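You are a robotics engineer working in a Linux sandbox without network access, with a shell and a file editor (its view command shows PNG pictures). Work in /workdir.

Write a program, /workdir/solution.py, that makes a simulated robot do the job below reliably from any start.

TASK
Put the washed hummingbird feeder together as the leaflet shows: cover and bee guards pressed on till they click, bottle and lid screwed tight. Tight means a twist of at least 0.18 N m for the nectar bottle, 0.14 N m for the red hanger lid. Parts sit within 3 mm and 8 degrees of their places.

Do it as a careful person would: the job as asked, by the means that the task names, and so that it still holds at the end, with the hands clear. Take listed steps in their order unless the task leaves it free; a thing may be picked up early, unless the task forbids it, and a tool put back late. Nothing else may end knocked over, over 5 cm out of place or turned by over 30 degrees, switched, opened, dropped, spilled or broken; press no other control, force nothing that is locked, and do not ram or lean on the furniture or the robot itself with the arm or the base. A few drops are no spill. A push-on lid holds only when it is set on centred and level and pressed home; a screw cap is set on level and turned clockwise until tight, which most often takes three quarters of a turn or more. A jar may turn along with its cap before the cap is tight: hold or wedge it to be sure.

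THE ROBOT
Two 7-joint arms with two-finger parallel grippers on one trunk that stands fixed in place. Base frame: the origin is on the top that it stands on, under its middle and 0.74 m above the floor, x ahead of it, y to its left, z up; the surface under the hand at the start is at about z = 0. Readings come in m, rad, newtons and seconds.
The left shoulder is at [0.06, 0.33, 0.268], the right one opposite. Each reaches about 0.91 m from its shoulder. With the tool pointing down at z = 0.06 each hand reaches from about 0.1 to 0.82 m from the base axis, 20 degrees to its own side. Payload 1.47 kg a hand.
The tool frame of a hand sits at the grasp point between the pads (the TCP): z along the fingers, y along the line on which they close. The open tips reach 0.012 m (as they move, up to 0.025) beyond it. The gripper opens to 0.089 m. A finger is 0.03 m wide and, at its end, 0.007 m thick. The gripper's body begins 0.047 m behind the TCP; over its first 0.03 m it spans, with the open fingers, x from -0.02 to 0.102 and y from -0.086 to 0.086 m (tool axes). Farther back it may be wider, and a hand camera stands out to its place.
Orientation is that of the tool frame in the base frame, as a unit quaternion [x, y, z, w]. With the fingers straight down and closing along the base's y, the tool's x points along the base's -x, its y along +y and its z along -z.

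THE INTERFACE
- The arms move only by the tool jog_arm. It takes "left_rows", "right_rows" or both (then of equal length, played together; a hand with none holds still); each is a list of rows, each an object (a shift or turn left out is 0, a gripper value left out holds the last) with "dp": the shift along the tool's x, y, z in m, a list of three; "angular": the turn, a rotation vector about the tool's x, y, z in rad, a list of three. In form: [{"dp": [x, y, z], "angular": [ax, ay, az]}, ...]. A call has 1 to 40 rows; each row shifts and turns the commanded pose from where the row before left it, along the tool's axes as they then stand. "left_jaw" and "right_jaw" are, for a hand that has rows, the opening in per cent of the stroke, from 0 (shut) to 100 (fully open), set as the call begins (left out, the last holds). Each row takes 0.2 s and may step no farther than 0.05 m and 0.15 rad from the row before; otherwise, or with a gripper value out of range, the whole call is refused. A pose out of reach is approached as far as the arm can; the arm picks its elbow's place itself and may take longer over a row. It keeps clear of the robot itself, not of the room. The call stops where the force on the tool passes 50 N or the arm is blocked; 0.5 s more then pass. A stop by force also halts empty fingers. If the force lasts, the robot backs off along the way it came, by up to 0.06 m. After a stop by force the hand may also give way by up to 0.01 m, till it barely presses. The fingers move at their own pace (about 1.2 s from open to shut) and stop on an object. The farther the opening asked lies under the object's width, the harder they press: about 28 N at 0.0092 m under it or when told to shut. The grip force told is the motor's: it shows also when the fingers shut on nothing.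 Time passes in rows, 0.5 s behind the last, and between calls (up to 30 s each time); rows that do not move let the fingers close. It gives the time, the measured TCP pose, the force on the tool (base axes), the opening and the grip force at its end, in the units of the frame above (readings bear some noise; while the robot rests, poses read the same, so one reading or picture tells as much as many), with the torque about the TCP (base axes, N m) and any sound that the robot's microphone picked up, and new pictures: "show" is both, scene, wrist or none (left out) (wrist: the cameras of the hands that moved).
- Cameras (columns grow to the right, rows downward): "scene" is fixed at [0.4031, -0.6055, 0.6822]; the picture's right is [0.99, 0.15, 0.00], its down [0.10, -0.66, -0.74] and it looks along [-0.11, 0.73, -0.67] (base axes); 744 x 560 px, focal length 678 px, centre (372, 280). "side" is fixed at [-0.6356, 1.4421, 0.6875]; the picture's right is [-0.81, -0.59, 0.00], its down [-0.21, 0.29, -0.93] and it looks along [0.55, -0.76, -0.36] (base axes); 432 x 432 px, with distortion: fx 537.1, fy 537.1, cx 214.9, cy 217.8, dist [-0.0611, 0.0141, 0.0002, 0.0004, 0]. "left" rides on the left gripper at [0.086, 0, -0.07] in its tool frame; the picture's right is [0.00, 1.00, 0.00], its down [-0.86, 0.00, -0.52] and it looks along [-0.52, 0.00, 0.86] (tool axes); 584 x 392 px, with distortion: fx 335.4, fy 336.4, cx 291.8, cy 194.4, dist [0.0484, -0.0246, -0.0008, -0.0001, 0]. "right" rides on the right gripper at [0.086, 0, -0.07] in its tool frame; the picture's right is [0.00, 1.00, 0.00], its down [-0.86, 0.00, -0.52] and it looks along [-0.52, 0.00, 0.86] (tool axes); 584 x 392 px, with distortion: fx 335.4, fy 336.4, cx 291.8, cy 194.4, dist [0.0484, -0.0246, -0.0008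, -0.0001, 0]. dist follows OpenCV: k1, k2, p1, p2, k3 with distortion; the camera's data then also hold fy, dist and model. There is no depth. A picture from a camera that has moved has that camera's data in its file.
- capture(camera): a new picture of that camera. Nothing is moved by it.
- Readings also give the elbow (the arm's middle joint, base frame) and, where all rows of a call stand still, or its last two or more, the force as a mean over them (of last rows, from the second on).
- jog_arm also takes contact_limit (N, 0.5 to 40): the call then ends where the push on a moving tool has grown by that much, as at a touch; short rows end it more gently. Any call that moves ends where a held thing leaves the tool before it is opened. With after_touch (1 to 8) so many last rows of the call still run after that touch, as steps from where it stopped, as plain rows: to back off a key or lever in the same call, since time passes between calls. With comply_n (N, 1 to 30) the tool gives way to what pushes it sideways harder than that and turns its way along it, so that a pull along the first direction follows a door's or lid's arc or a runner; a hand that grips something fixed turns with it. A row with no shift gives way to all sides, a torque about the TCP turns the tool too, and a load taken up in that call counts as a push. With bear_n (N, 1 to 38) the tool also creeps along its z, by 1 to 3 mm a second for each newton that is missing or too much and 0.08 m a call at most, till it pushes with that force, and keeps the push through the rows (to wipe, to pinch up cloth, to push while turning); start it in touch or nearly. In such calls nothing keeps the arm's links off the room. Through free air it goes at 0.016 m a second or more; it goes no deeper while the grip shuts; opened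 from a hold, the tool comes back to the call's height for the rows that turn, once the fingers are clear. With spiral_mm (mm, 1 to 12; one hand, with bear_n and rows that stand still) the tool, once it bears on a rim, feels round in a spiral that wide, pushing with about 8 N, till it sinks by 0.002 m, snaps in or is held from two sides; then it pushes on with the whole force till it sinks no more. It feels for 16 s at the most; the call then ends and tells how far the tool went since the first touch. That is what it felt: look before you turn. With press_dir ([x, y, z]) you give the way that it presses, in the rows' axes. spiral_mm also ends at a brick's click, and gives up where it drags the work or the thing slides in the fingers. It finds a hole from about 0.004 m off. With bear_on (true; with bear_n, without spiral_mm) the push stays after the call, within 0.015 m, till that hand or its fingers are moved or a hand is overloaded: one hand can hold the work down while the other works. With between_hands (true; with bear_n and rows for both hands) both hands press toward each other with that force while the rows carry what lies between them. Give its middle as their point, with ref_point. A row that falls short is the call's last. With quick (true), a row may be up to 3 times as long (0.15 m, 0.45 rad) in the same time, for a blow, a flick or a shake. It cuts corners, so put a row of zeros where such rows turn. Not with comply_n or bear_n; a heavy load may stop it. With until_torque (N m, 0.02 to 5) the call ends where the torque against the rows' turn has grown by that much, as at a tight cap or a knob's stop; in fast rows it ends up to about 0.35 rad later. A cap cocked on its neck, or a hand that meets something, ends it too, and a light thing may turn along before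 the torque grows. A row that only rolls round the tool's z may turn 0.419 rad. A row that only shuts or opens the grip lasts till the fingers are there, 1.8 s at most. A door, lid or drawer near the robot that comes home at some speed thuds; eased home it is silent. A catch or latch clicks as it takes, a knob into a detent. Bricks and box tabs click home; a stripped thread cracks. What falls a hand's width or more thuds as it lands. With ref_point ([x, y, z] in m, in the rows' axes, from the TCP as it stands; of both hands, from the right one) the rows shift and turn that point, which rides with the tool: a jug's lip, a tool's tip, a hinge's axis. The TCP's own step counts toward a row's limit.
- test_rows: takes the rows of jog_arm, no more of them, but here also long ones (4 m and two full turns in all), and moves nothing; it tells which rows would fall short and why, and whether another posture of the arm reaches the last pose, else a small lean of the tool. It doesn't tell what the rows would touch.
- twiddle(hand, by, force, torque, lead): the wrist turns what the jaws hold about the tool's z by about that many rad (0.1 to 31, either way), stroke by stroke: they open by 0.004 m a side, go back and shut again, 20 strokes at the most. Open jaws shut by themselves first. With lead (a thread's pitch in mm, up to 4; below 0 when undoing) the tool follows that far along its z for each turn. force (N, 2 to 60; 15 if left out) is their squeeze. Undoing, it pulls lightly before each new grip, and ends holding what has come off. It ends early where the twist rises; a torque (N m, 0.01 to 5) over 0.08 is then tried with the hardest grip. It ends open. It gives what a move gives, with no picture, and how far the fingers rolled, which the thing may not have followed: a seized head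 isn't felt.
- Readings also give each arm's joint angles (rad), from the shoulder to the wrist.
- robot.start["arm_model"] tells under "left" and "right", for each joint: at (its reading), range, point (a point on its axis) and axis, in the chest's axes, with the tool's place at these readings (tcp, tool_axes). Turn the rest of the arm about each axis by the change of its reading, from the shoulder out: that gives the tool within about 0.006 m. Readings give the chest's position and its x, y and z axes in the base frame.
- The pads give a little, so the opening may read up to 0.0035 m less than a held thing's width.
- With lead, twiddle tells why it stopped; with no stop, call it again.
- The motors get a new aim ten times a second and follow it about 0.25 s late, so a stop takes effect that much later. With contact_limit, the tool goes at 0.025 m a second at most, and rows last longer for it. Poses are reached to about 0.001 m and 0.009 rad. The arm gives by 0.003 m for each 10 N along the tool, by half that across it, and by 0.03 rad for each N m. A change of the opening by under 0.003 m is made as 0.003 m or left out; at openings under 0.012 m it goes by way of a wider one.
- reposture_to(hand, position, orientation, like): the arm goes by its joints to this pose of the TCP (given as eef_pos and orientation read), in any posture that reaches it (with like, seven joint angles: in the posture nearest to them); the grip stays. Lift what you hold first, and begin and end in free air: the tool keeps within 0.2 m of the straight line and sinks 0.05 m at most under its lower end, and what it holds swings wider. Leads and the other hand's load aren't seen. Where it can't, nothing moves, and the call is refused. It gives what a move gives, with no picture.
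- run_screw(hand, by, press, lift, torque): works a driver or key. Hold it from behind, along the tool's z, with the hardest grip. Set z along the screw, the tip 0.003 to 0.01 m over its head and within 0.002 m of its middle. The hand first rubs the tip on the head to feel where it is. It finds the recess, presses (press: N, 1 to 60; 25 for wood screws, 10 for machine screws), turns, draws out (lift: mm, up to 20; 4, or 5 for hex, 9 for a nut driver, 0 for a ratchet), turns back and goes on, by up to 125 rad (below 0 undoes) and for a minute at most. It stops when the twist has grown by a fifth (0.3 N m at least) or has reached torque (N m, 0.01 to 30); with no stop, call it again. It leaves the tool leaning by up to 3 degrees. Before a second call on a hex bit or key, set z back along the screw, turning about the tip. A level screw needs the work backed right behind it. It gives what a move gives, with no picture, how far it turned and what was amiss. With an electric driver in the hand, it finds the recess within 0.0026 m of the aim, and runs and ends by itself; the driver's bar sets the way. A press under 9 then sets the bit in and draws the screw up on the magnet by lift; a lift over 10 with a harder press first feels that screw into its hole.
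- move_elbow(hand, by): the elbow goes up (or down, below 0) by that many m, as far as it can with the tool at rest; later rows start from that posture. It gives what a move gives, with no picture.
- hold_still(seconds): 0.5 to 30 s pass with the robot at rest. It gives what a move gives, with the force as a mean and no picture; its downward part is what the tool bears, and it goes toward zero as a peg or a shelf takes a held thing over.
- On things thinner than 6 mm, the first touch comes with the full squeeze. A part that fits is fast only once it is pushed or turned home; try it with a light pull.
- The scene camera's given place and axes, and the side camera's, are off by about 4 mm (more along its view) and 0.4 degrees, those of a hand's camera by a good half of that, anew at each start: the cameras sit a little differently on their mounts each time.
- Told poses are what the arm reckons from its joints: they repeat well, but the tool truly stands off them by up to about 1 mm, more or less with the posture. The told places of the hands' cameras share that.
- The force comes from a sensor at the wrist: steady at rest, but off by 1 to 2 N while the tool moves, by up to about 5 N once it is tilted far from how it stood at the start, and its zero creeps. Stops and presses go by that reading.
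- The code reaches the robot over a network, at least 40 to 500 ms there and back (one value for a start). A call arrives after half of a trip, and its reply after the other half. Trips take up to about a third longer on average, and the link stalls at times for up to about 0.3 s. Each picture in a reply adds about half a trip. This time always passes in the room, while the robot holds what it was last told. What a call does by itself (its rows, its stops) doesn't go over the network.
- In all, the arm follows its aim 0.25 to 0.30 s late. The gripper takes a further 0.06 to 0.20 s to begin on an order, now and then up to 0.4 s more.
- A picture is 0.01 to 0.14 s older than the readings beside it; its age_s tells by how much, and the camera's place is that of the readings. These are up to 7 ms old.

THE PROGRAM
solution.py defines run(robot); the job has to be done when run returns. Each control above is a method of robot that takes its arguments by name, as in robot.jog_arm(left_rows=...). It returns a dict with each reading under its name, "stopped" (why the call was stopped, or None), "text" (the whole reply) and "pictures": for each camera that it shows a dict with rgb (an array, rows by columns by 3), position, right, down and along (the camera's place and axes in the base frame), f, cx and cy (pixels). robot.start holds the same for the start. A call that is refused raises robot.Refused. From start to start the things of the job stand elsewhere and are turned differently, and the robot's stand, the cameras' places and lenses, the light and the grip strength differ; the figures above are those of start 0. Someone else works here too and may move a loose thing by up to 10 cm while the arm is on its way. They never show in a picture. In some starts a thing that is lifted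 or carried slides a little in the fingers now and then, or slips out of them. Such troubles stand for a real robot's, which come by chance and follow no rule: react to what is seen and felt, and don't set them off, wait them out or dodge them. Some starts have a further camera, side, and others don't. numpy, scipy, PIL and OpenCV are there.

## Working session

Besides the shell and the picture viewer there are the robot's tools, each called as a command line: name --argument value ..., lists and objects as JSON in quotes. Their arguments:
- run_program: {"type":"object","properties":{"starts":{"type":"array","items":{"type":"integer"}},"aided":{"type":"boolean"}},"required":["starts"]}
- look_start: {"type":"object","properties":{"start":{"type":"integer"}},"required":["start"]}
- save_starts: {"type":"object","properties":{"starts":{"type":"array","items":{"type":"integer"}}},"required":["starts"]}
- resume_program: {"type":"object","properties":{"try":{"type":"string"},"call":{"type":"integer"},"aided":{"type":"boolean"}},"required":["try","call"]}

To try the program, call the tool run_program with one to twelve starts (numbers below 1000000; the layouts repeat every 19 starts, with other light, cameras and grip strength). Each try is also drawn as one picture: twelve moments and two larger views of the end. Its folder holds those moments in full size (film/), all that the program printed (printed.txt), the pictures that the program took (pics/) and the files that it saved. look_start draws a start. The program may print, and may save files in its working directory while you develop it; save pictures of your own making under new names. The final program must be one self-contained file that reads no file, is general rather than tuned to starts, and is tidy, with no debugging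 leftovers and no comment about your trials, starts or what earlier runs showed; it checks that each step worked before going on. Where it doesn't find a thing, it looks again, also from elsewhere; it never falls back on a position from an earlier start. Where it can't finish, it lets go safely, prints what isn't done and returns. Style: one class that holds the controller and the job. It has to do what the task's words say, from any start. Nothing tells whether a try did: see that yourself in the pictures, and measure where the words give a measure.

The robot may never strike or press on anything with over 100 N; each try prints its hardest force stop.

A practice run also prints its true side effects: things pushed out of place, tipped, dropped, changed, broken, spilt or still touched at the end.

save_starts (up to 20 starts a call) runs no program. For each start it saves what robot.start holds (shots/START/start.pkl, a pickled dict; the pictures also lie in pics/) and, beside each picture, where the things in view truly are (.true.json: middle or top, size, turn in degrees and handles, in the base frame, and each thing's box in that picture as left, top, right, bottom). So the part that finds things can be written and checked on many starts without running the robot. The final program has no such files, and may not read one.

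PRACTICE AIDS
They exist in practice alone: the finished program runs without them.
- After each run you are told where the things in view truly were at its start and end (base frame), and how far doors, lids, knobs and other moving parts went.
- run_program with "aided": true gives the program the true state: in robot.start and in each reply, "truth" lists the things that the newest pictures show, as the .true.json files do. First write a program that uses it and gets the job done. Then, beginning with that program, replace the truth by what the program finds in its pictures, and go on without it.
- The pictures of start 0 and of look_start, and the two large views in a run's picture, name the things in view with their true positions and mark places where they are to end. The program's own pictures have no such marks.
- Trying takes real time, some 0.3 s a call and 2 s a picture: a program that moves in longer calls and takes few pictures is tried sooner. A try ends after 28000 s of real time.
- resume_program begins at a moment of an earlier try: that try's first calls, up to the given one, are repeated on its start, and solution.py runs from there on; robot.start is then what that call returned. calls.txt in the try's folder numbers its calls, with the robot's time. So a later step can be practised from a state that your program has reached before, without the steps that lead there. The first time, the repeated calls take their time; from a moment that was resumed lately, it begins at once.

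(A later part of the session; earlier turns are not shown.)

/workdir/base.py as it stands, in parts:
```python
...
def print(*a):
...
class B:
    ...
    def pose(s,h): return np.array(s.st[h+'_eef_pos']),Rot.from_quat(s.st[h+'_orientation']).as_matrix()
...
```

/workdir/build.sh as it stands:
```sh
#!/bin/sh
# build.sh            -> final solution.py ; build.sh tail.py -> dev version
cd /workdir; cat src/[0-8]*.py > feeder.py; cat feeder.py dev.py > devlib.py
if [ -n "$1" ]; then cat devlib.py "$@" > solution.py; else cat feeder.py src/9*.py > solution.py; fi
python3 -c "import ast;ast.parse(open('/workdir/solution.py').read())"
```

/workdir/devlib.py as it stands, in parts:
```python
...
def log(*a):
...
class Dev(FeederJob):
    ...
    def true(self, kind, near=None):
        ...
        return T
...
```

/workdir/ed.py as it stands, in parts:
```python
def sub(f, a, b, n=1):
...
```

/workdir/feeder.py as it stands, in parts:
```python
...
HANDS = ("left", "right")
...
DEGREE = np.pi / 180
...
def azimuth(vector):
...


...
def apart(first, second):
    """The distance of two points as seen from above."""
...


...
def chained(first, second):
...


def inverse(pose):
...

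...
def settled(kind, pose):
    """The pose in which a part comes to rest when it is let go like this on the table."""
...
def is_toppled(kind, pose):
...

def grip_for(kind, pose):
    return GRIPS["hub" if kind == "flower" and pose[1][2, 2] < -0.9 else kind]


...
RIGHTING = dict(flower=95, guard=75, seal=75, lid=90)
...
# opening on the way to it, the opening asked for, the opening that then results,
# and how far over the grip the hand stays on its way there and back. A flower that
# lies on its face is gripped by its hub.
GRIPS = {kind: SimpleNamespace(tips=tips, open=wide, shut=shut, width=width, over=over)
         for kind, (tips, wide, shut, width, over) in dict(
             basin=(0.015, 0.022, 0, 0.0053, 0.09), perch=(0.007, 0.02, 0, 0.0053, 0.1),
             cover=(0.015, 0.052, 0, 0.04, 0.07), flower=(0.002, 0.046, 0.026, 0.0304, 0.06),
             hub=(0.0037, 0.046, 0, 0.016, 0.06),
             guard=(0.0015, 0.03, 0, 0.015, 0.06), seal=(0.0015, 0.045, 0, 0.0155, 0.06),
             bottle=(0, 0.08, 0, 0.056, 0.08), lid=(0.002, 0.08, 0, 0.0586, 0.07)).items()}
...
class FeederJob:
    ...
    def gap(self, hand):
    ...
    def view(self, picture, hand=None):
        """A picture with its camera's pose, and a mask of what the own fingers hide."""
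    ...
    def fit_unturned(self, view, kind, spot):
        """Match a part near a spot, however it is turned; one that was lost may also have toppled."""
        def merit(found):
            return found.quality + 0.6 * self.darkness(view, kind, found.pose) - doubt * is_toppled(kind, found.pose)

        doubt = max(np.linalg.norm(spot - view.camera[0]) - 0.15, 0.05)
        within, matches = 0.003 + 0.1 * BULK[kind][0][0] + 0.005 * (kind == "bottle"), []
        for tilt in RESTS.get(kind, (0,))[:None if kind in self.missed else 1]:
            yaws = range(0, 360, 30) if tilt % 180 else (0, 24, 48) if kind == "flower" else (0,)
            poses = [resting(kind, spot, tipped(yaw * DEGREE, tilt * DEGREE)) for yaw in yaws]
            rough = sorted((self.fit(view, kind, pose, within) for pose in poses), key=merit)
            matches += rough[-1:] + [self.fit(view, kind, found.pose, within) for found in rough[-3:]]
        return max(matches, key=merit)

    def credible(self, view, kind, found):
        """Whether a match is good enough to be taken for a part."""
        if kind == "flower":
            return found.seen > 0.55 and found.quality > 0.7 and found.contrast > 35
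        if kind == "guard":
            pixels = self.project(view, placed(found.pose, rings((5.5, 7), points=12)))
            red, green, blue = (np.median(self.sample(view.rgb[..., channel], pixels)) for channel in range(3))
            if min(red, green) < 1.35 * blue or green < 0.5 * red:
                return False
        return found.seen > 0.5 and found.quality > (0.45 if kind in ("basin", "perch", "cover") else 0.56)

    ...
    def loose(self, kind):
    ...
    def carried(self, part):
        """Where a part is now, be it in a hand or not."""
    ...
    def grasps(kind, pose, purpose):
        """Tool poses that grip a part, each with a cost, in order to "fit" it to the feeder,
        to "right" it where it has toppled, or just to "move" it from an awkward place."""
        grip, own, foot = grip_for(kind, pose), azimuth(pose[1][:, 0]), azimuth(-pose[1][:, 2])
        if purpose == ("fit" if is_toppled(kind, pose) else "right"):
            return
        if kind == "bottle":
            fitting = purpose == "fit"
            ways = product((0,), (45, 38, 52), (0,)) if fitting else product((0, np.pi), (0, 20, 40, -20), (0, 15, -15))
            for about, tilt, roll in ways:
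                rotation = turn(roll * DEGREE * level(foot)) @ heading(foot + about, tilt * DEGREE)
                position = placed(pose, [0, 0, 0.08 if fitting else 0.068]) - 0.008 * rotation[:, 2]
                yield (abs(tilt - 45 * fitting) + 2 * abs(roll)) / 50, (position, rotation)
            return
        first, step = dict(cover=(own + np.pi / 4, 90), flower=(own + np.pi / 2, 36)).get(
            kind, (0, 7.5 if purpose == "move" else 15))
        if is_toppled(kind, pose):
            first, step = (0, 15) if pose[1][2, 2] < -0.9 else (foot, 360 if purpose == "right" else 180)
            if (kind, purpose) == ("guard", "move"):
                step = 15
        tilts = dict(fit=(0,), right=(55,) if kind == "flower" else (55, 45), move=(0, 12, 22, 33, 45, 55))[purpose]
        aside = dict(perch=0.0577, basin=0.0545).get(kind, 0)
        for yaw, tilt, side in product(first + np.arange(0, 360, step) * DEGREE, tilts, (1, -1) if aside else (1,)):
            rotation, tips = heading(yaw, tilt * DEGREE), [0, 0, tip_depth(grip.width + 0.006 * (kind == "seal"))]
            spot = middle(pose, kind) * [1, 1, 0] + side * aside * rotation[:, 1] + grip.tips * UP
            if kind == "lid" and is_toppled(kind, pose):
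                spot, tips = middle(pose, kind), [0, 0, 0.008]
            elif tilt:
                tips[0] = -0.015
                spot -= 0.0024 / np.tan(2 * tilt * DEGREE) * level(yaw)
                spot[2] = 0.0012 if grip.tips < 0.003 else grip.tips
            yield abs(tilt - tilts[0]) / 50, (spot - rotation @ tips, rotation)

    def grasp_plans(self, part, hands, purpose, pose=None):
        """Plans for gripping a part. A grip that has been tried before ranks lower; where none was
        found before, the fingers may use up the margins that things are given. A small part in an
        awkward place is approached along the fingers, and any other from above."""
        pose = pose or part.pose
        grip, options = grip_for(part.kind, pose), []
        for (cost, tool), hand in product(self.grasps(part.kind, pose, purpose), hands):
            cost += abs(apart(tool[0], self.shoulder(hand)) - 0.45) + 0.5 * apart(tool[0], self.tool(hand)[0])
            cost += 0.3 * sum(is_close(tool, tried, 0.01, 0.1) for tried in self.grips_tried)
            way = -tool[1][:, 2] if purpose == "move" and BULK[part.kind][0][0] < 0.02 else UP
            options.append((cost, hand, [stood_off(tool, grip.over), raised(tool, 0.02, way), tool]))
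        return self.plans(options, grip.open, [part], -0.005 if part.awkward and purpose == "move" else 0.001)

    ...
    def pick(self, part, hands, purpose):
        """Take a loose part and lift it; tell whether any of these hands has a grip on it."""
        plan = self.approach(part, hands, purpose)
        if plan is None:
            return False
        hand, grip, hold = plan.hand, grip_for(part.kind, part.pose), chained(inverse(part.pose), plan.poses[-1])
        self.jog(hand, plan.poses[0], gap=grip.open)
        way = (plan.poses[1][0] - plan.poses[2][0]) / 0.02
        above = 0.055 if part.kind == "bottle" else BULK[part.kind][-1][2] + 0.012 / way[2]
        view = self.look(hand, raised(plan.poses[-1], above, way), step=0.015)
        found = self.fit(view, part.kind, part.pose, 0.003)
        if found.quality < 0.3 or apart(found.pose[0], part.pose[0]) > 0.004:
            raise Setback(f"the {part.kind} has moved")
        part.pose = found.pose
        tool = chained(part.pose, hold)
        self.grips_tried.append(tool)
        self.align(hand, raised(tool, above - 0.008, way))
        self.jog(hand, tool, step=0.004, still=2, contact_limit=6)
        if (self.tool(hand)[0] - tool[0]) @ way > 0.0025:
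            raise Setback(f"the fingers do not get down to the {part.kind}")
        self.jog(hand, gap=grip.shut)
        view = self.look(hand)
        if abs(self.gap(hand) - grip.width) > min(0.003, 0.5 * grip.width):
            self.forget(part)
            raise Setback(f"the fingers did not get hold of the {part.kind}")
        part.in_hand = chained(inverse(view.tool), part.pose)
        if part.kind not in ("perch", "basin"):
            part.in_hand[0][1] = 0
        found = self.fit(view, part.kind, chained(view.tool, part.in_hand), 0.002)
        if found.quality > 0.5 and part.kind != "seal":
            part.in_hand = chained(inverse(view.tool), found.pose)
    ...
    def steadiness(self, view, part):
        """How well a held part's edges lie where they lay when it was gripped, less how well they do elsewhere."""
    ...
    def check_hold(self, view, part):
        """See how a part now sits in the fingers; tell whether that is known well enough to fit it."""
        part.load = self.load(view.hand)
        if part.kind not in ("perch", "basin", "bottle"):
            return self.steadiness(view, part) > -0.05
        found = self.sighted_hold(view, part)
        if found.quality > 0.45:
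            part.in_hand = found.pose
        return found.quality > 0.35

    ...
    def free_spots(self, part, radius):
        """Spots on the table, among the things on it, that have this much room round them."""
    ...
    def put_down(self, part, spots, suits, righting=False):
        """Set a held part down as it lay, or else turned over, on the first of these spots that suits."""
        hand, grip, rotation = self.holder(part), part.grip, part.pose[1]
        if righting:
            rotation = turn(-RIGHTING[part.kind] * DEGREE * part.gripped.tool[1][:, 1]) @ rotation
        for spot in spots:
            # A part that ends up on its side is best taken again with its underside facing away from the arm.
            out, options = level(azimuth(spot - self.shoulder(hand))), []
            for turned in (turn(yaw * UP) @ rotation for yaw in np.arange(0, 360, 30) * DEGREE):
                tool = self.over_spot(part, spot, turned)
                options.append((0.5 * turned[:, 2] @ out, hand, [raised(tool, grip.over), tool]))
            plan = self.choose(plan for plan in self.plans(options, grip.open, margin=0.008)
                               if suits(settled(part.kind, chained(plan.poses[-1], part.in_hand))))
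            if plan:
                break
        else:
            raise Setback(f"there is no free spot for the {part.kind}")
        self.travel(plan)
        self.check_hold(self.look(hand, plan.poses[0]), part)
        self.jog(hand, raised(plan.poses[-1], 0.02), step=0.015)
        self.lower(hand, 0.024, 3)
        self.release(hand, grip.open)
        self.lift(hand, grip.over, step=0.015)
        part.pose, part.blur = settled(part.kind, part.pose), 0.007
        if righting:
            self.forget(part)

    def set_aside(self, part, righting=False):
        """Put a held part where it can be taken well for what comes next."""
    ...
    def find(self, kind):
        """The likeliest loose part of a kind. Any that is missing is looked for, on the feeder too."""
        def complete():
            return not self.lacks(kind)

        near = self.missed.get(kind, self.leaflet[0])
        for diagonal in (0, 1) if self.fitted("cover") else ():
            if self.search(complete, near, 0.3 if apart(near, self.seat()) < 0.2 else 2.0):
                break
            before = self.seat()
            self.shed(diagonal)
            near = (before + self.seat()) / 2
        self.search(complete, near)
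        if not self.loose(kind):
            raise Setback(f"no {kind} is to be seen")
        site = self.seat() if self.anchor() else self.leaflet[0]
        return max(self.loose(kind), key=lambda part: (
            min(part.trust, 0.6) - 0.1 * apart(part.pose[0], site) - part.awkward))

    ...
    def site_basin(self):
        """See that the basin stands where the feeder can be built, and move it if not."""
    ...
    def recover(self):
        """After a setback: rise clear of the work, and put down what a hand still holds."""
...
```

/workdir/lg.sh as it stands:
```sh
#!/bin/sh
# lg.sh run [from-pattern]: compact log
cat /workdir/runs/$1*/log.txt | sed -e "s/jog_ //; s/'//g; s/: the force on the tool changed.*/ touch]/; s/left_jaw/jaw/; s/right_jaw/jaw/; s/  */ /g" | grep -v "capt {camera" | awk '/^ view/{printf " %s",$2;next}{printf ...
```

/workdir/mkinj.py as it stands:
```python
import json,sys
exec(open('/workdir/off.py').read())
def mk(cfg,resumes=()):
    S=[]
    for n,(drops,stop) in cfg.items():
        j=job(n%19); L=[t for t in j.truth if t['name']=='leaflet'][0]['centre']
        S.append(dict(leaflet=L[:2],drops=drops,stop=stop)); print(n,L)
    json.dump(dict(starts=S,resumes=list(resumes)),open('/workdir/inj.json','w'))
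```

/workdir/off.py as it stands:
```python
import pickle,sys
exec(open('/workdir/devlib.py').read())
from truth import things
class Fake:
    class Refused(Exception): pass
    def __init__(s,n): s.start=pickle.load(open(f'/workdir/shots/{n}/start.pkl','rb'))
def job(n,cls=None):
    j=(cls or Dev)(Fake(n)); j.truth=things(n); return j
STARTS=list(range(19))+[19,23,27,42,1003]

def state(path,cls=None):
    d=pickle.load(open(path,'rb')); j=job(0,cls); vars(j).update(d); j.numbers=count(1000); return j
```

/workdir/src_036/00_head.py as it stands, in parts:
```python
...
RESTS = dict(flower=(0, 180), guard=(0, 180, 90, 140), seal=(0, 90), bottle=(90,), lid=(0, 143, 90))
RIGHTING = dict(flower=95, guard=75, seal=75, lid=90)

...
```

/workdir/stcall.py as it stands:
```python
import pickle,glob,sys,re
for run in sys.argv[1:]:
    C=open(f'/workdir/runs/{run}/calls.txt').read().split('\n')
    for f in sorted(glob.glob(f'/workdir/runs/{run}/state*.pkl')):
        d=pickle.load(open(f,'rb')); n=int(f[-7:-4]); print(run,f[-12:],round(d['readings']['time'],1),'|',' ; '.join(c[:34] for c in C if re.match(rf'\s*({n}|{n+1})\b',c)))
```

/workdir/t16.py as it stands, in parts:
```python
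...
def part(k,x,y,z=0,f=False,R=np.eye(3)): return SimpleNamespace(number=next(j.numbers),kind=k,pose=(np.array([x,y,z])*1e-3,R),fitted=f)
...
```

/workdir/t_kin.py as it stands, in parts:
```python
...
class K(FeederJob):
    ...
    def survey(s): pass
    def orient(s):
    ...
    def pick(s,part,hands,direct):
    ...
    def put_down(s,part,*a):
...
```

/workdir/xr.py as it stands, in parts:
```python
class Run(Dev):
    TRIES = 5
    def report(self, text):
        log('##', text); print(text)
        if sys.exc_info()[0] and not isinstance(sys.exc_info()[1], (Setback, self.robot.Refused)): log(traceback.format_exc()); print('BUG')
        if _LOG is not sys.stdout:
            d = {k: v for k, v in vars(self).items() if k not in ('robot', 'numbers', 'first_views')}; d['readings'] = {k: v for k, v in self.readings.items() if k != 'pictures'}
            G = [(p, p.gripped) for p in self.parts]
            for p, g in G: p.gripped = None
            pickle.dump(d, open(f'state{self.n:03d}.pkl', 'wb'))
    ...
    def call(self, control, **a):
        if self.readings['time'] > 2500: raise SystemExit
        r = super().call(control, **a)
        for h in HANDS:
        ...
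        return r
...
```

```bash
cd /workdir && cat > p.py <<'E'
from ed import *
sub('00_head','''def grip_for(kind, pose):
    return GRIPS["hub" if kind == "flower" and pose[1][2, 2] < -0.9 else kind]''','''def grip_for(kind, pose, purpose):
    if kind == "seal" and purpose == "move" and is_toppled(kind, pose):
        return GRIPS["faces"]
    return GRIPS["hub" if kind == "flower" and pose[1][2, 2] < -0.9 else kind]''')
sub('00_head','''# and how far over the grip the hand stays on its way there and back. A flower that
# lies on its face is gripped by its hub.''','''# and how far over the grip the hand stays on its way there and back. A flower that
# lies on its face is gripped by its hub, and a seal on its edge is moved by its faces.''')
sub('00_head','''             hub=(0.0037, 0.046, 0, 0.016, 0.06),
''','''             hub=(0.0037, 0.046, 0, 0.016, 0.06), faces=(0.008, 0.03, 0, 0.005, 0.06),
''')
sub('50_hold','''        grip, own, foot = grip_for(kind, pose), azimuth(pose[1][:, 0]), azimuth(-pose[1][:, 2])''',
'''        grip, own, foot = grip_for(kind, pose, purpose), azimuth(pose[1][:, 0]), azimuth(-pose[1][:, 2])''')
sub('50_hold','''            if (kind, purpose) == ("guard", "move"):
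                step = 15
''','''            if purpose == "move":
                first, step = dict(guard=(foot, 15), seal=(foot + np.pi / 2, 180)).get(kind, (first, step))
''')
sub('50_hold','spot[2] = 0.0012 if grip.tips < 0.003 else grip.tips','spot[2] = 0.0005 if grip.tips < 0.003 else grip.tips')
sub('50_hold','grip, options = grip_for(part.kind, pose), []','grip, options = grip_for(part.kind, pose, purpose), []')
sub('50_hold','''        hand, grip, hold = plan.hand, grip_for(part.kind, part.pose), chained(inverse(part.pose), plan.poses[-1])
''','''        hand, grip = plan.hand, grip_for(part.kind, part.pose, purpose)
        hold = chained(inverse(part.pose), plan.poses[-1])
''')
sub('50_hold','''        if abs(self.gap(hand) - grip.width) > min(0.003, 0.5 * grip.width):''',
'''        if not -min(0.003, 0.5 * grip.width) < self.gap(hand) - grip.width < (0.005 if purpose == "move" else 0.003):''')
sub('50_hold','''            return self.steadiness(view, part) > -0.05''','''            return abs(view.gap - part.gripped.gap) < 0.0018 and self.steadiness(view, part) > -0.05''')
sub('50_hold','''        part.pose, part.blur = settled(part.kind, part.pose), 0.007
''','''        part.pose, part.blur, self.missed[part.kind] = settled(part.kind, part.pose), 0.007, spot
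''')
sub('40_find','''"""Match a part near a spot, however it is turned; one that was lost may also have toppled."""''',
'''"""Match a part near a spot, however it is turned; one that was lost or put down may have toppled."""''')
sub('40_find','''            yaws = range(0, 360, 30) if tilt % 180 else (0, 24, 48) if kind == "flower" else (0,)
''','''            around = azimuth(spot) / DEGREE + np.arange(-75, 90 if kind == "seal" else 270, 30)
            yaws = around if tilt % 180 else (0, 24, 48) if kind == "flower" else (0,)
''')
sub('40_find','''        return found.seen > 0.5 and found.quality > (0.45 if kind in ("basin", "perch", "cover") else 0.56)''',
'''        least = 0.45 if kind in ("basin", "perch", "cover") else 0.7 if is_toppled(kind, found.pose) else 0.56
        return found.seen > 0.5 and found.quality > least''')
E
python3 p.py; ./build.sh xr.py; grep -n "grip_for" *.py | grep -v "^solution\|^feeder\|^devlib\|^p.py" | head; awk 'length>120' feeder.py; W=150 ./lg.sh 036_start315 | grep -E "flower" | head -20 | cut -c1-150; python3 stcall.py 036_start322 036_start314
```

```text
base.py:33:        print(f"t{o['time']:.0f} {h[0]} {np.round(p1,4)}{e} F{o[h+'_contact_force']} T{o[h+'_wrist_torque']} gap {o[h+'_finger_gap']} g{o[h+'_grip_force']} {o['stopped'] or ''} {extra or ''} q{np.round(o[h+'_joint angles'],2)}")
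dev.py:28:            s += f" {h[0]} {mm(p)} yaw{dg(azimuth(-R[:,1])-np.pi/2):.0f} z{dg(R[:2,2])} F{r[h+'_contact_force']} T{r[h+'_wrist_torque']} gap{r[h+'_finger_gap']*1e3:.1f}/{r[h+'_grip_force']}"
t_kin.py:51:    def measure(s,v,p): s.width=grip_for(p.kind,p.pose).width; s.where=p.kind
 NEW true flower v002 None [522. 342.4 5. ] q1.00 s0.89 c112 blur21
 NEW true flower v002 None [416. 111.8 5. ] q1.00 s1.00 c117 blur18
 NEW true flower v002 None [460.2 315.3 5. ] q1.00 s1.00 c111 blur20
 NEW true flower v003 left [507.1 420.6 5. ] q1.00 s1.00 c97 blur4
 survey trust0.96 blur4 flower [458.3 309.8 0. ] r[ 0. 0. -18.3] true-own [ 0.7 -0.8 0. ] yaw -72.0 tilt 0
 survey trust0.96 blur4 flower [519.9 337.1 0. ] r[ 0. 0. 33.3] true-own [ 1.1 -1.1 0. ] yaw 124.0 tilt 0
 survey trust0.96 blur6 flower [508.2 419.1 0. ] r[ 0. 0. 22.4] true-own [-0.2 -0.1 0. ] yaw -103.0 tilt 0
 survey trust0.95 blur7 flower [415.5 105.3 0. ] r[ 0. 0. 27.8] true-own [-0.5 0.7 0. ] yaw -26.0 tilt 0
 NEW FALSE flower v019 right [ 226.3 -152.9 5. ] q0.80 s0.57 c41 blur5
 measure flower [415.5 107.2 0. ] r[ 0. 0. 28.] true-own [-0.5 -1.2 0. ] yaw -26.0 tilt 0
 inhand flower steady 0.68
 hold flower [415.7 107.4 59.9] r[-0. 0. 28.4] true-own [-0.7 -1.4 0.1] yaw -26.0 tilt 0
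 inhand flower steady 0.27
 hold flower [266.4 131.4 88.4] r[ 0.2 0.2 79.3] true-own [-0.4 -1.4 -0.4] yaw 25.0 tilt 0
 attach flower [268.8 133. 34. ] r[ 0. 0. 79.2] true-own [ 0.2 -1. 0. ] yaw 25.0 tilt 0
 measure flower [458.5 309. 0. ] r[ 0. 0. 54.3] true-own [0.5 0. 0. ] yaw -72.0 tilt 0
 inhand flower steady 0.72
 hold flower [458.7 308.4 60.3] r[-0. 0. 52.5] true-own [ 0.3 0.6 -0.3] yaw -72.0 tilt 0
 inhand flower steady 0.58
 hold flower [379.9 160.1 60.2] r[ 0.1 0.2 54.1] true-own [ 0.1 0.9 -0.2] yaw -70.0 tilt 0
036_start322 state204.pkl 395.0 | 204 395.0 s jog_arm ; 205 396.3 s jog_arm
036_start322 state208.pkl 401.0 | 208 401.0 s jog_arm ; 209 402.8 s reposture_to
036_start322 state319.pkl 587.4 | 319 585.1 s jog_arm ; 320 587.4 s reposture_to
036_start322 state405.pkl 742.5 | 405 741.3 s reposture_to ; 406 742.5 s jog_arm
036_start322 state406.pkl 744.2 | 406 742.5 s jog_arm ; 407 744.2 s jog_arm
036_start322 state494.pkl 899.5 | 494 898.1 s reposture_to ; 495 899.5 s jog_arm
036_start322 state572.pkl 1062.7 | 572 1061.5 s jog_arm ; 573 1062.7 s jog_arm
036_start322 state574.pkl 1065.5 | 574 1063.9 s jog_arm ; 575 1065.5 s jog_arm
036_start314 state110.pkl 219.1 | 110 219.1 s jog_arm ; 111 220.5 s reposture_to
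036_start314 state260.pkl 518.2 | 260 518.2 s jog_arm ; 261 519.8 s reposture_to
036_start314 state278.pkl 549.9 | 278 549.9 s jog_arm ; 279 551.4 s reposture_to
036_start314 state309.pkl 618.1 | 309 618.1 s jog_arm ; 310 619.8 s jog_arm
036_start314 state336.pkl 681.4 | 336 681.4 s jog_arm ; 337 683.2 s jog_arm
036_start314 state364.pkl 746.5 | 364 746.5 s jog_arm ; 365 748.1 s jog_arm
036_start314 state371.pkl 759.4 | 371 759.4 s jog_arm
```

```bash
cd /workdir && cat > p.py <<'E'
from ed import *
sub('50_hold','min(part.trust, 0.6) - 0.1','min(part.trust, 0.8) - 0.1')
E
python3 p.py; sed -n 40,75p t_kin.py; cat xb.py | head -20
python3 - <<'E'
exec(open('/workdir/mkinj.py').read())
mk({}, [dict(state='036_start322/state406',drops=[],stop='seal'),dict(state='036_start314/state278',drops=[],stop='guard')])
E
./build.sh xr.py xi.py
```

```text
            rng=np.random.default_rng(s.n)
            for p in s.parts:
                if p.kind in RIGHTING and rng.random()<.6: p.pose=resting(p.kind,p.pose[0],tipped(rng.uniform(0,6.28),rng.choice(RESTS[p.kind][1:])*DEGREE))
        s.tabletop+=[x for h in HANDS for x in (s.shoulder(h),s.tool(h)[0])]+[p.pose[0] for p in s.parts]+list(placed(s.leaflet, grid((-1, 1), (0,), (0,)) * LEAFLET))
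        if len(s.parts)!=14: s.out.append(f'only{len(s.parts)}')
        for spot in ((.3,.1,0),(.7,0,0),(.4,-.3,0),(.1,.2,0)):
            if s.from_leaflet(np.array([spot]))[0]>0 and s.inspect(np.array(spot)) is None: s.out.append(f'nopeer{spot}')
    def search(s,done,near,within=2): return done()
    def forget(s,p): pass
    def notice(s,v): return []
    def refine_leaflet(s,v): pass
    def measure(s,v,p): s.width=grip_for(p.kind,p.pose).width; s.where=p.kind
    def measure_feeder(s,v): return True
    def is_seated(s,v,p): return True
    def take_hold(s,*a): pass
    def check_hold(s,*a): return True
    def fit(s,v,k,pose,*a): return SimpleNamespace(pose=pose,quality=1,seen=1)
    def spokes(s,v,pose): return pose
    def press(s,*a): return True
    def sink(s,part): s.lift(s.holder(part),SEATS[part.kind].stop-s.height(part))
    def screw_in(s,h,k): s.roll(h,4.4,0); s.roll(h,-4.4,0); s.lift(h,SCREWS[k.kind].palm-s.tool(h)[0][2])
    def tighten(s,*a): pass
    def pick(s,part,hands,direct):
        r=super().pick(part,hands,direct)
        if r:
            h=s.holder(part); t=dg(np.arccos(-s.tool(h)[1][2,2]))
            s.out.append(f"{part.kind[:2]}{h[0].upper()}"+('' if direct=='fit' else f'[{direct[0]}{t:.0f}]'))
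        return r
    def put_down(s,part,*a):
        p=s.carried(part)[0]; super().put_down(part,*a); s.out.append(f'>{dg(np.arccos(part.pose[1][2,2].clip(-1,1))):.0f}' if part.kind in RIGHTING else '>')
    def report(s,t): s.out.append('<'+t+'>')
for n in map(int,sys.argv[1:] or range(19)):
    t0=time.time(); k=K(Fake(n),n); k.run(); print(n,f'{time.time()-t0:.0f}s hops{k.hops}',k.worst,' '.join(k.out),flush=True)
class X(Dev):
    def go(self,h,pose,z=.13):
        p,R=self.tool(h)
        if p[2]<z-.005: self.jog(h,(np.r_[p[:2],z],R))
        q=self.solve(h,(np.r_[pose[0][:2],max(z,pose[0][2])],pose[1])); self.swing(h,q)
    def out(self,h,p): return azimuth(p-self.shoulder(h))
    def cal(self):
        for h in HANDS:
            self.mounts[h],q=self.calibrate(self.look(h,gap=STROKE)); log('cal',h,q,mm(self.mounts[h][0]-MOUNT[0]),dg(turn_between(MOUNT[1],self.mounts[h][1])))
    def see(self,h,kind,pose,R,within=.004,dist=.085,off=0):
        tgt=(pose[0]+dist*UP-off*R[:,0],R); self.go(h,tgt); v=self.look(h,tgt); return self.f(v,kind,pose,within),v
    def f(self,v,kind,pose,within=.004,spread=None):
        c=[self.fit(v,kind,(pose[0],pose[1]@turn(a*DEGREE*UP)),within,spread) for a in((0,24,48) if kind=='flower' and spread is None else(0,))]
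        m=max(c,key=lambda m:m.quality); log('   fit',kind,pp(m.pose),'moved',mm(m.pose[0]-pose[0]),f'seen {m.seen:.2f} q {m.quality:.2f} c {m.contrast:.0f}'); return m.pose
    def fine(self,h,pose,above=.006):
        for k in range(4):
            self.jog(h,raised(pose,above*(1-k/5)),still=2,step=.015); e=self.tool(h)[0]-pose[0]; log('   fine',mm(e))
            if np.hypot(*e[:2])<.00035: break
    def down(self,h,dz,**o):
        p,R=self.tool(h); return self.jog(h,(p-dz*UP,R),**o)
```

resume_program --try "036_start322" --call 407 --aided true

```text
start 322: the program ran to its end; ended at 1471 s after 353 calls; force stops 0; side effects: none; picture: runs/037_start322/film.png
truly, at the start (base frame, m): nectar basin middle [0.287, 0.285, 0.015], turned -115.0 degrees; green perch ring middle [0.509, 0.361, 0.006], turned -124.0 degrees; white feeder flower middle [0.337, -0.013, 0.006], turned 19.0 degrees; white feeder flower middle [0.252, 0.042, 0.006], turned 19.0 degrees; white feeder flower middle [0.541, 0.088, 0.006], turned 141.0 degrees; white feeder flower middle [0.512, -0.073, 0.006], turned -86.0 degrees; black seal ring middle [0.336, -0.137, 0.003], turned 178.0 degrees; red basin cover middle [0.235, -0.162, 0.016], turned -1.0 degrees; yellow bee guard middle [0.455, 0.206, 0.007], turned 49.0 degrees; yellow bee guard middle [0.367, -0.322, 0.007], turned -80.0 degrees; yellow bee guard middle [0.465, -0.082, 0.007], turned 9.0 degrees; yellow bee guard middle [0.084, -0.245, 0.007], turned -125.0 degrees; nectar bottle middle [0.45, -0.206, 0.028], turned 10.0 degrees; red hanger lid middle [0.468, -0.346, 0.018], turned -109.0 degrees; leaflet middle [0.719, 0.0, 0.133], turned -90.0 degrees
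truly, at the end (base frame, m): nectar basin middle [0.339, -0.001, 0.015], turned -175.0 degrees; green perch ring middle [0.339, 0.0, 0.01], turned -180.0 degrees; white feeder flower middle [0.368, 0.029, 0.04], turned 47.0 degrees; white feeder flower middle [0.368, -0.029, 0.04], turned -83.0 degrees; white feeder flower middle [0.31, 0.029, 0.04], turned 169.0 degrees; white feeder flower middle [0.31, -0.029, 0.04], turned -61.0 degrees; black seal ring middle [0.339, 0.0, 0.037], turned 78.0 degrees; red basin cover middle [0.339, -0.001, 0.038], turned -90.0 degrees; yellow bee guard middle [0.368, -0.03, 0.053], turned 72.0 degrees; yellow bee guard middle [0.31, -0.03, 0.053], turned -65.0 degrees; yellow bee guard middle [0.368, 0.028, 0.053], turned -122.0 degrees; yellow bee guard middle [0.31, 0.028, 0.053], turned 130.0 degrees; nectar bottle middle [0.45, -0.206, 0.028], turned 10.0 degrees; red hanger lid middle [0.468, -0.346, 0.018], turned -109.0 degrees
Setback in placing seal 1 of 1: the seal is no longer where it was
Setback in placing seal 1 of 1: the seal is no longer where it was
The feeder is put together.
```

```bash
cd /workdir && W=170 ./lg.sh 037_start322 | sed -e 's/ F\[[^]]*\] T\[[^]]*\]//' | grep -E "measure|##|hold|NEW|jaw: 0|limit: [36]|attach|jaw: 33|FORGET|TRUE" | cut -c1-150 | head -70
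```

```text
 NEW FALSE bottle v166 None [ 48.2 -214.5 28. ] q0.62 s0.55 c21 blur22
 NEW FALSE seal v187 left [792.3 697.5 15.5] q0.80 s1.00 c16 blur5
 FORGET seal [797.3 697.5 15.5] r[ -0.2 -90. -0.2]
## Setback in placing seal 1 of 1: the seal is no longer where it was v189
 NEW FALSE seal v190 left [772.4 695.6 15.5] q0.75 s1.00 c16 blur5
 FORGET seal [777.4 695.5 15.5] r[ -0.9 -90. -0.9]
## Setback in placing seal 1 of 1: the seal is no longer where it was v192
 FORGET bottle [ -14.6 -231.1 28. ] r[-119.4 -15.5 -119.4] v220
 NEW FALSE bottle v242 None [167.1 238.3 28. ] q0.58 s0.55 c24 blur22
 NEW FALSE bottle v246 None [454.5 118.5 28. ] q0.67 s0.55 c20 blur23
 NEW FALSE bottle v248 None [269.8 415.6 28. ] q0.62 s0.63 c12 blur23
 NEW FALSE bottle v252 None [273.8 336.9 28. ] q0.59 s0.63 c14 blur23
 FORGET bottle [486.5 62. 28. ] r[-47.1 -80.8 -47.1]
## SHED 0
665 t1312 {jaw: 0.0} l [341.5 192.8 70. ] yaw65 z[ 0. -0.3] gap40.0/27.0 
 TRUE guard [368. -29. 53.] yaw 72.0 tilt 0 [46. 60.] 
 TRUE guard [310. -29. 53.] yaw -65.0 tilt 0 [46. 60.] 
 TRUE guard [368. 29. 53.] yaw -122.0 tilt 0 [46. 60.] 
 TRUE guard [310. 29. 53.] yaw 130.0 tilt 0 [46. 60.] 
 TRUE seal [606. 90. 15.] yaw -172.0 tilt 90 [-4. 34.] 
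 TRUE bottle [ 450. -206. 28.] yaw 10.0 tilt 90 [ 0. 56.] 
 TRUE cover [339. 0. 38.] yaw -90.0 tilt 0 [22. 53.] 
 measure seal [606.2 93.5 15.5] r[ 74.9 -65.4 74.9] true-own [ -0.2 -3.5 -19.5] yaw -172.0 tilt 90
691 t1362 {jaw: 33.75} l [571.3 83.5 94.7] yaw8 z[46.5 6.4] gap30.3/0.1 
694 t1367 {contact_limit: 6} l [595.5 87.2 35.3] yaw8 z[46.4 6.8] gap30.3/0.1 
695 t1368 {jaw: 0.0} l [595.5 87.2 35.3] yaw8 z[46.4 6.8] gap5.9/27.6 
 hold seal [582.9 85.5 75.2] r[ 75.3 -65.2 75.4] true-own [ -0.9 -0.5 -19.2] yaw -172.0 tilt 90
 hold seal [524.7 78.3 75.1] r[-17.3 -88.8 -17.2] true-own [ -0.7 -0.3 -19.1] yaw 68.0 tilt 90
705 t1388 {contact_limit: 3} l [528.9 88.6 35.3] yaw-112 z[-17.5 -43.5] gap5.9/27.4 ["stopped in row 13 (left hand) touch]
706 t1389 {jaw: 33.75} l [528.9 88.5 35.2] yaw-112 z[-17.5 -43.5] gap30.0/0.0 
 measure seal [527.9 76.8 15.5] r[-17.5 -88.8 -17.5] true-own [ -3.9 1.2 -19.5] yaw 68.0 tilt 90
718 t1408 {contact_limit: 6} l [513. 82.7 27.3] yaw-22 z[ 43.4 -17.6] gap44.8/0.1 
719 t1410 {jaw: 0.0} l [512.8 82.7 27.6] yaw-22 z[ 43.4 -17.7] gap15.2/28.2 
 hold seal [505.5 86.2 74.7] r[-17.3 -88.8 -17.3] true-own [ -4.5 0.8 -19.7] yaw 67.0 tilt 90
 hold seal [481.4 79.8 70.1] r[ -2.7 -15.1 -22.3] true-own [-1.4 0.2 -4.1] yaw 53.0 tilt 165
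729 t1426 {contact_limit: 3} l [488.3 76.5 29.2] yaw-23 z[-18. 7.6] gap15.2/28.0 ["stopped in row 13 (left hand) touch]
 FORGET seal [480.3 79.9 0. ] r[ -0. -0. -22.4] v267
 NEW true seal v268 left [486.5 81.6 5. ] q0.61 s1.00 c13 blur6
 measure seal [482.5 79.9 0. ] r[0. 0. 0.] true-own [-0.5 0.1 0. ] yaw 51.0 tilt 180
741 t1446 {contact_limit: 6} l [482.8 79.4 26.6] yaw-30 z[-0.1 0. ] gap44.8/0.1 
742 t1448 {jaw: 0.0} l [483.1 79.4 28.6] yaw-30 z[ 0. -0.] gap15.5/27.7 
 hold seal [482. 80.1 58.6] r[-0.1 0.1 0.1] true-own [-1. -0.1 0.4] yaw 49.0 tilt 180
 hold seal [335.7 0.2 86. ] r[ 0.1 0.4 29.9] true-own [-0.7 -0.2 -0. ] yaw 78.0 tilt 180
 attach seal [339.8 -0.1 35. ] r[ 0. 0. 30.4] true-own [-0.8 0.1 -1. ] yaw 78.0 tilt 180
## The feeder is put together.
```

```bash
cd /workdir && cat > p.py <<'E'
from ed import *
sub('40_find','''        least = 0.45 if kind in ("basin", "perch", "cover") else 0.7 if is_toppled(kind, found.pose) else 0.56
        return found.seen > 0.5 and found.quality > least''','''        if kind == "seal" and is_toppled(kind, found.pose):
            return found.seen > 0.5 and found.quality > 0.85
        return found.seen > 0.5 and found.quality > (0.45 if kind in ("basin", "perch", "cover") else 0.56)''')
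E
python3 p.py; sed -i "s/    def measure(s,v,p): s.width=grip_for(p.kind,p.pose).width; s.where=p.kind/    def measure(s,v,p): s.where=p.kind\n    def approach(s,p,h,u): r=super().approach(p,h,u); s.width=grip_for(p.kind,p.pose,u).width; return r/" t_kin.py
cat > xe.py <<'E'
class Exp(Run):
    def run(self):
        self.orient(); self.survey(); self.site_basin()
        part = None; k = 0
        while self.readings['time'] < 2300:
            try:
                tp = [p for p in self.loose('guard') if is_toppled('guard', p.pose)]
                self.find('guard')
                tp = [p for p in self.loose('guard') if is_toppled('guard', p.pose)]
                part = tp[0] if tp else min(self.loose('guard'), key=lambda p: apart(p.pose[0], (0.42, 0)))
                if tp:
                    k += 1; RIGHTING['guard'] = (56, 64)[k % 2]
                    if self.pick(part, HANDS, 'right'):
                        a = self.true('guard', self.carried(part)[0])[0]['tilt']
                        self.set_aside(part, righting=True); self.call('capture', camera='scene')
                        t = self.true('guard', part.pose[0])[0]
                        print('R', RIGHTING['guard'], a, '>', t['tilt'], round(apart(t['centre'], part.pose[0]) * 1e3), end='; ')
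                    elif self.pick(part, HANDS, 'move'): self.set_aside(part)
                elif self.pick(part, HANDS, 'fit'):
                    RIGHTING['guard'] = -55
                    self.put_down(part, sorted(self.free_spots(part, .07), key=lambda s: apart(s, (0.45, 0))), lambda p: True, True)
                elif self.pick(part, HANDS, 'move'): self.set_aside(part)
            except Setback as e:
                print('[', e, ']'); self.recover()
def run(robot):
    j = Exp(robot); j.truth = robot.start.get('truth')
    try: j.run()
    except SystemExit: print('DEV TIME LIMIT')
    except Exception: log(traceback.format_exc()); raise
E
./build.sh xr.py xe.py
```

```text
(no output)
```

run_program --starts '[0,3]' --aided true

```text
start 0: the program ran to its end; ended at 2307 s after 1269 calls; force stops 0; side effects: none; picture: runs/038_start0/film.png
truly, at the start (base frame, m): nectar basin middle [0.337, 0.223, 0.015], turned -179.0 degrees; green perch ring middle [0.305, 0.481, 0.006], turned 153.0 degrees; white feeder flower middle [0.612, 0.371, 0.006], turned -92.0 degrees; white feeder flower middle [0.546, 0.143, 0.006], turned 68.0 degrees; white feeder flower middle [0.411, 0.095, 0.006], turned -109.0 degrees; white feeder flower middle [0.485, 0.15, 0.006], turned -168.0 degrees; black seal ring middle [0.291, -0.121, 0.003], turned -90.0 degrees; red basin cover middle [0.173, -0.177, 0.016], turned 18.0 degrees; yellow bee guard middle [0.571, -0.023, 0.007], turned 49.0 degrees; yellow bee guard middle [0.476, 0.076, 0.007], turned 107.0 degrees; yellow bee guard middle [0.168, 0.212, 0.007], turned 10.0 degrees; yellow bee guard middle [0.286, 0.094, 0.007], turned -125.0 degrees; nectar bottle middle [0.358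, 0.013, 0.028], turned 18.0 degrees; red hanger lid middle [0.498, 0.009, 0.018], turned -105.0 degrees; leaflet middle [0.712, 0.108, 0.133], turned -86.0 degrees
truly, at the end (base frame, m): nectar basin middle [0.337, 0.223, 0.015], turned -179.0 degrees; green perch ring middle [0.305, 0.481, 0.006], turned 153.0 degrees; white feeder flower middle [0.612, 0.371, 0.006], turned -92.0 degrees; white feeder flower middle [0.546, 0.143, 0.006], turned 68.0 degrees; white feeder flower middle [0.411, 0.095, 0.006], turned -109.0 degrees; white feeder flower middle [0.485, 0.15, 0.006], turned -168.0 degrees; black seal ring middle [0.291, -0.121, 0.003], turned -90.0 degrees; red basin cover middle [0.173, -0.177, 0.016], turned 18.0 degrees; yellow bee guard middle [0.425, -0.114, 0.007], turned -86.0 degrees; yellow bee guard middle [0.36, -0.18, 0.007], turned 148.0 degrees; yellow bee guard middle [0.168, 0.212, 0.007], turned 10.0 degrees; yellow bee guard middle [0.286, 0.094, 0.007], turned -125.0 degrees; nectar bottle middle [0.358, 0.013, 0.028], turned 18.0 degrees; red hanger lid middle [0.498, 0.009, 0.018], turned -105.0 degrees; leaflet middle [0.712, 0.108, 0.133], turned -86.0 degrees
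[ the guard has moved ]
[ the guard is no longer where it was ]
R 56 180 > 180 14; R 64 180 > 90 4; R 56 180 > 180 13; R 64 90 > 0 10; R 56 180 > 180 13; R 64 180 > 90 2; R 56 90 > 0 7; R 64 179 > 90 2; R 56 90 > 0 4; R 64 89 > 0 5; R 56 180 > 180 13; R 64 179 > 90 1; R 56 90 > 0 3; R 64 180 > 89 1; R 64 89 > 0 2; R 56 180 > 180 13; R 64 180 > 89 1; R 56 89 > 0 3; R 56 180 > 180 14; R 64 180 > 89 2; R 56 90 > 0 7; R 64 180 > 89 3; R 56 88 > 0 4; R 64 180 > 90 0; R 56 89 > 0 8;

start 3: the program ran to its end; ended at 2328 s after 1250 calls; force stops 0; side effects: none; picture: runs/038_start3/film.png
truly, at the start (base frame, m): nectar basin middle [0.431, 0.287, 0.015], turned 86.0 degrees; green perch ring middle [0.27, 0.513, 0.006], turned 36.0 degrees; white feeder flower middle [0.519, 0.517, 0.006], turned 127.0 degrees; white feeder flower middle [0.48, 0.172, 0.006], turned -147.0 degrees; white feeder flower middle [0.451, 0.582, 0.006], turned -87.0 degrees; white feeder flower middle [0.319, 0.258, 0.006], turned 36.0 degrees; black seal ring middle [0.181, -0.021, 0.003], turned 117.0 degrees; red basin cover middle [0.34, 0.058, 0.016], turned -169.0 degrees; yellow bee guard middle [0.573, 0.359, 0.007], turned -121.0 degrees; yellow bee guard middle [0.418, 0.428, 0.007], turned 22.0 degrees; yellow bee guard middle [0.229, 0.174, 0.007], turned 148.0 degrees; yellow bee guard middle [0.187, -0.165, 0.007], turned -117.0 degrees; nectar bottle middle [0.522, 0.018, 0.028], turned -108.0 degrees; red hanger lid middle [0.358, -0.137, 0.018], turned -118.0 degrees; leaflet middle [0.723, 0.318, 0.133], turned -88.0 degrees
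truly, at the end (base frame, m): nectar basin middle [0.431, 0.287, 0.015], turned 86.0 degrees; green perch ring middle [0.27, 0.513, 0.006], turned 36.0 degrees; white feeder flower middle [0.519, 0.517, 0.006], turned 127.0 degrees; white feeder flower middle [0.48, 0.172, 0.006], turned -147.0 degrees; white feeder flower middle [0.451, 0.582, 0.006], turned -87.0 degrees; white feeder flower middle [0.319, 0.258, 0.006], turned 36.0 degrees; black seal ring middle [0.181, -0.021, 0.003], turned 117.0 degrees; red basin cover middle [0.34, 0.058, 0.016], turned -169.0 degrees; yellow bee guard middle [0.573, 0.359, 0.007], turned -121.0 degrees; yellow bee guard middle [0.418, 0.428, 0.007], turned 22.0 degrees; yellow bee guard middle [0.442, -0.081, 0.007], turned 120.0 degrees; yellow bee guard middle [0.187, -0.165, 0.007], turned -117.0 degrees; nectar bottle middle [0.522, 0.018, 0.028], turned -108.0 degrees; red hanger lid middle [0.358, -0.137, 0.018], turned -118.0 degrees
R 64 180 > 89 1; R 56 90 > 0 4; R 64 89 > 0 3; R 56 90 > 0 3; R 64 90 > 0 9; R 56 180 > 180 13; R 64 180 > 90 1; R 56 90 > 0 8; R 64 89 > 0 11; R 56 90 > 0 9; R 64 180 > 90 1; R 56 90 > 0 4; R 64 180 > 89 4; R 56 89 > 0 9; R 64 179 > 89 0; R 56 89 > 0 6; R 64 180 > 90 1; R 56 90 > 0 7; R 64 88 > 0 3; R 56 179 > 180 13; R 64 180 > 90 1; R 56 90 > 0 5; R 64 91 > 0 8; R 56 180 > 180 13; R 64 180 > 90 1;
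```

```bash
cd /workdir && sed -i 's/RIGHTING = dict(flower=95, guard=75,/RIGHTING = dict(flower=95, guard=65,/' src/00_head.py && sed -i 's/    TRIES = 5/    TRIES = 8/; s/> 2500: raise/> 3200: raise/' xr.py && TOP=1 sh kin.sh | cut -c1-220; ./build.sh xr.py; cp -r src src_039
```

```text
0 14s hops114 (0.008, 'leaf', 'flower') peL coL flL[r55] >0 flL flL[r55] >0 flL flL flL guL[m0] >140 guR[r55] >90 guR[r55] >0 guR[r55] >140 guR[r55] >90 guR[r45] >0 guR guR guR guR seR[m0] >90 seL[r45] >0 seL boL liL[r45
1 13s hops116 (0.019, 'leaf', 'flower') baL > peL coR flL flL[r55] >0 flL flL[r55] >0 flL flL[r55] >0 flL guL guL guL[r55] >140 guL[r45] >90 guL[r45] >0 guL guL[r55] >140 guL[r55] >90 guL[r55] >0 guL seL[m0] >90 seL[r55]
2 12s hops93 (-0.018, 'other', 'bottle') peL coL flL[r55] >0 flL flL flL[r55] >0 flL flL guL guL[r45] >90 guL[r55] >0 guL guR[r55] >0 guL guL[r55] >140 guL[r55] >90 guL[r45] >0 guL seL boR[m0] > boL liL OK
3 15s hops134 (0.013, 'stand', 'guard') peL coL flR[r55] >0 flL flL flL[r55] >0 flL flL[r55] >0 flL guL[r55] >140 guL[r55] >140 guL[r55] >90 guL[r45] >0 guL guL[r55] >140 guL[r45] >90 guR[r55] >0 guL guL[r55] >90 guL[r55
4 13s hops100 (0.012, 'leaf', 'lid') baR > peL coR[m33] > coR flR[r55] >0 flL flL flL[r55] >0 flL flR[r55] >0 flR guR[r55] >140 guL[r45] >90 guL[r55] >0 guL guL guL guL[r45] >0 guL seL boR liL[r55] >0 liL OK
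5 11s hops95 (0.013, 'leaf', 'flower') peL coL flL flL[r55] >0 flL flR[r55] >0 flR flL guL[r55] >140 guL[r45] >90 guL[r45] >0 guL guL guR[r55] >140 guR[r55] >90 guR[r45] >0 guR guL seL boL[m0] > boL liL OK
6 12s hops98 (0.015, 'leaf', 'flower') peL coL flR[r55] >0 flR flR flL flL[r55] >0 flL guL[r45] >0 guL guL guL[r55] >0 guL guL[r55] >140 guL[r55] >90 guL[r55] >0 guL seR[m22] >0 seR boR liR[r55] >0 liR OK
7 11s hops93 (0.009, 'leaf', 'guard') peR coR flR[r55] >0 flR flR flR flR guR[r55] >140 guR[r45] >90 guR[r45] >0 guR guR[r45] >90 guR[r55] >0 guR guR guR[r55] >90 guR[r55] >0 guR seR[r55] >0 seR boR liR OK
8 13s hops106 (0.014, 'leaf', 'guard') peL coL flR[m0] >0 flL[r55] >0 flL flL flL[r55] >0 flL flL[r55] >0 flL guL[m0] >90 guL[r45] >0 guL[r55] >90 guL guL[r55] >0 guL guL[r45] >0 guL guL[m0] >140 guL[r45] >90 guL[r45] >0
9 13s hops93 (0.011, 'other', 'guard') peL coR flR flR flR flR[r55] >0 flR guL guR guL guL[m22] >140 guL[r55] >90 guR[r45] >0 guR seR[r55] >0 seR boR[m0] > boR liL OK
10 11s hops113 (0.032, 'leaf', 'flower') baL > peL coR flR[r55] >0 flR flL[r55] >0 flL flL flL[r55] >0 flL guL guL[r45] >90 guL[r45] >0 guL guL[r55] >140 guL[r45] >90 guL[r55] >0 guL guL seL boR liR OK
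11 17s hops121 (0.0, 'other', 'guard') peL[m0] > peR coR flR flL[r55] >0 flR flL[m0] >0 flR flL[r55] >0 flR guR guR guR[r55] >90 guR[r55] >0 guR guR[m0] >140 guR[r45] >90 guR[r45] >0 guR seL[r55] >0 seR boR liR OK
12 17s hops119 (0.01, 'other', 'lid') baL > peL coL flL[r55] >0 flL[r55] >0 flL flL flL[r55] >0 flL flL guL[r55] >0 guL[r55] >140 guL guR[r55] >90 guR[r45] >90 guR[r55] >0 guL guL[r55] >0 guL guL[m0] >90 guL[r55] >0 guL 
13 15s hops110 (-0.003, 'other', 'flower') peL coL flL flR flR[r55] >0 flR flR guR guL[m0] >140 guL[r45] >90 guL[r45] >0 guL guL[r55] >140 guL[r55] >90 guL[r45] >0 guL guL[m33] >0 guL seR[m22] >90 seR[r45] >0 seR boR liR
14 27s hops97 (0.003, 'other', 'flower') peL coL flL flL flL[r55] >0 flL flR[m45] >0 flL guL guL[r55] >140 guL[r45] >90 guL[r45] >0 guL guL[m0] >140 guL[r45] >90 guL[r45] >0 guL guL[m0] >140 guL[r55] >90 guL[r55] >0 guL 
15 16s hops111 (0.0, 'leaf', '') peL[m22] > peL coL flL[r55] >0 flR flL flL flR[r55] >0 flR guR guR[r55] >140 guL guL[r45] >90 guL[r55] >0 guL guL seL[m0] >90 seL[r45] >0 seL boR liR[r45] >0 liR OK
16 11s hops105 (0.011, 'leaf', 'flower') baL > peL coR[m0] > coL flL[r55] >0 flL flL[r55] >0 flL[r55] >0 flL flL flL guL guL guL[r55] >140 guL[r55] >90 guL[r45] >0 guL guL[r55] >140 guL[r55] >90 guL[r55] >0 guL seL boL l
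17 8s hops78 (0.02, 'leaf', 'flower') peL coL flL[r55] >0 flL flL[r55] >0 flL flL[r55] >0 flL flL guL guL guL[r55] >0 guL guR[r55] >0 guR seR boR liR[r55] >0 liR OK
18 14s hops110 (0.006, 'stand', 'guard') baL > peL coL flL[r55] >0 flL flL[r55] >0 flL flL flL[r55] >0 flL guL[r45] >0 guL guL guL[m55] >0 guL guR[r55] >140 guL[r55] >90 guL[r55] >0 guL seL boL liR[r55] >90 liL[r55] >0 l
```

```bash
cd /workdir && sed -i 's/RIGHTING = dict(flower=95, guard=65,/RIGHTING = dict(flower=95, guard=66,/' src/00_head.py && TOP=1 sh kin.sh | awk '{print $1,$2,$4,$5,$NF}' | tr '\n' ';'; grep -c "<Setb" /tmp/a.txt /tmp/b.txt; sh kin.sh | awk '{print $1,$2,$4,$5,$NF}' | tr '\n' ';'; grep -c "<Setb" /tmp/a.txt /tmp/b.txt; ./build.sh xr.py; rm -rf src_039; cp -r src src_039
```

```text
0 14s (0.008, 'leaf', OK;1 12s (0.019, 'leaf', OK;2 12s (-0.018, 'other', OK;3 13s (0.018, 'stand', OK;4 13s (0.012, 'leaf', OK;5 11s (0.013, 'leaf', OK;6 12s (0.015, 'leaf', OK;7 10s (0.009, 'leaf', OK;8 12s (0.012, 'leaf', OK;9 13s (0.011, 'other', OK;10 12s (0.032, 'leaf', OK;11 17s (0.0, 'other', OK;12 16s (0.01, 'other', OK;13 15s (-0.003, 'other', OK;14 25s (0.003, 'other', FAIL;15 15s (0.0, 'leaf', OK;16 10s (0.011, 'leaf', OK;17 7s (0.02, 'leaf', OK;18 11s (0.006, 'stand', OK;/tmp/a.txt:0
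/tmp/b.txt:1
0 6s (0.008, 'leaf', OK;1 6s (0.019, 'leaf', OK;2 9s (-0.018, 'other', OK;3 5s (0.019, 'leaf', OK;4 12s (0.017, 'leaf', OK;5 7s (0.012, 'leaf', OK;6 12s (0.016, 'leaf', OK;7 6s (0.018, 'stand', OK;8 6s (0.02, 'stand', OK;9 9s (0.012, 'leaf', OK;10 6s (0.034, 'leaf', OK;11 11s (0.013, 'other', OK;12 12s (0.011, 'other', OK;13 14s (-0.003, 'other', OK;14 16s (0.007, 'other', OK;15 11s (0.0, 'leaf', OK;16 7s (0.028, 'stand', OK;17 6s (0.014, 'leaf', OK;18 7s (0.006, 'stand', OK;/tmp/a.txt:0
/tmp/b.txt:0
```

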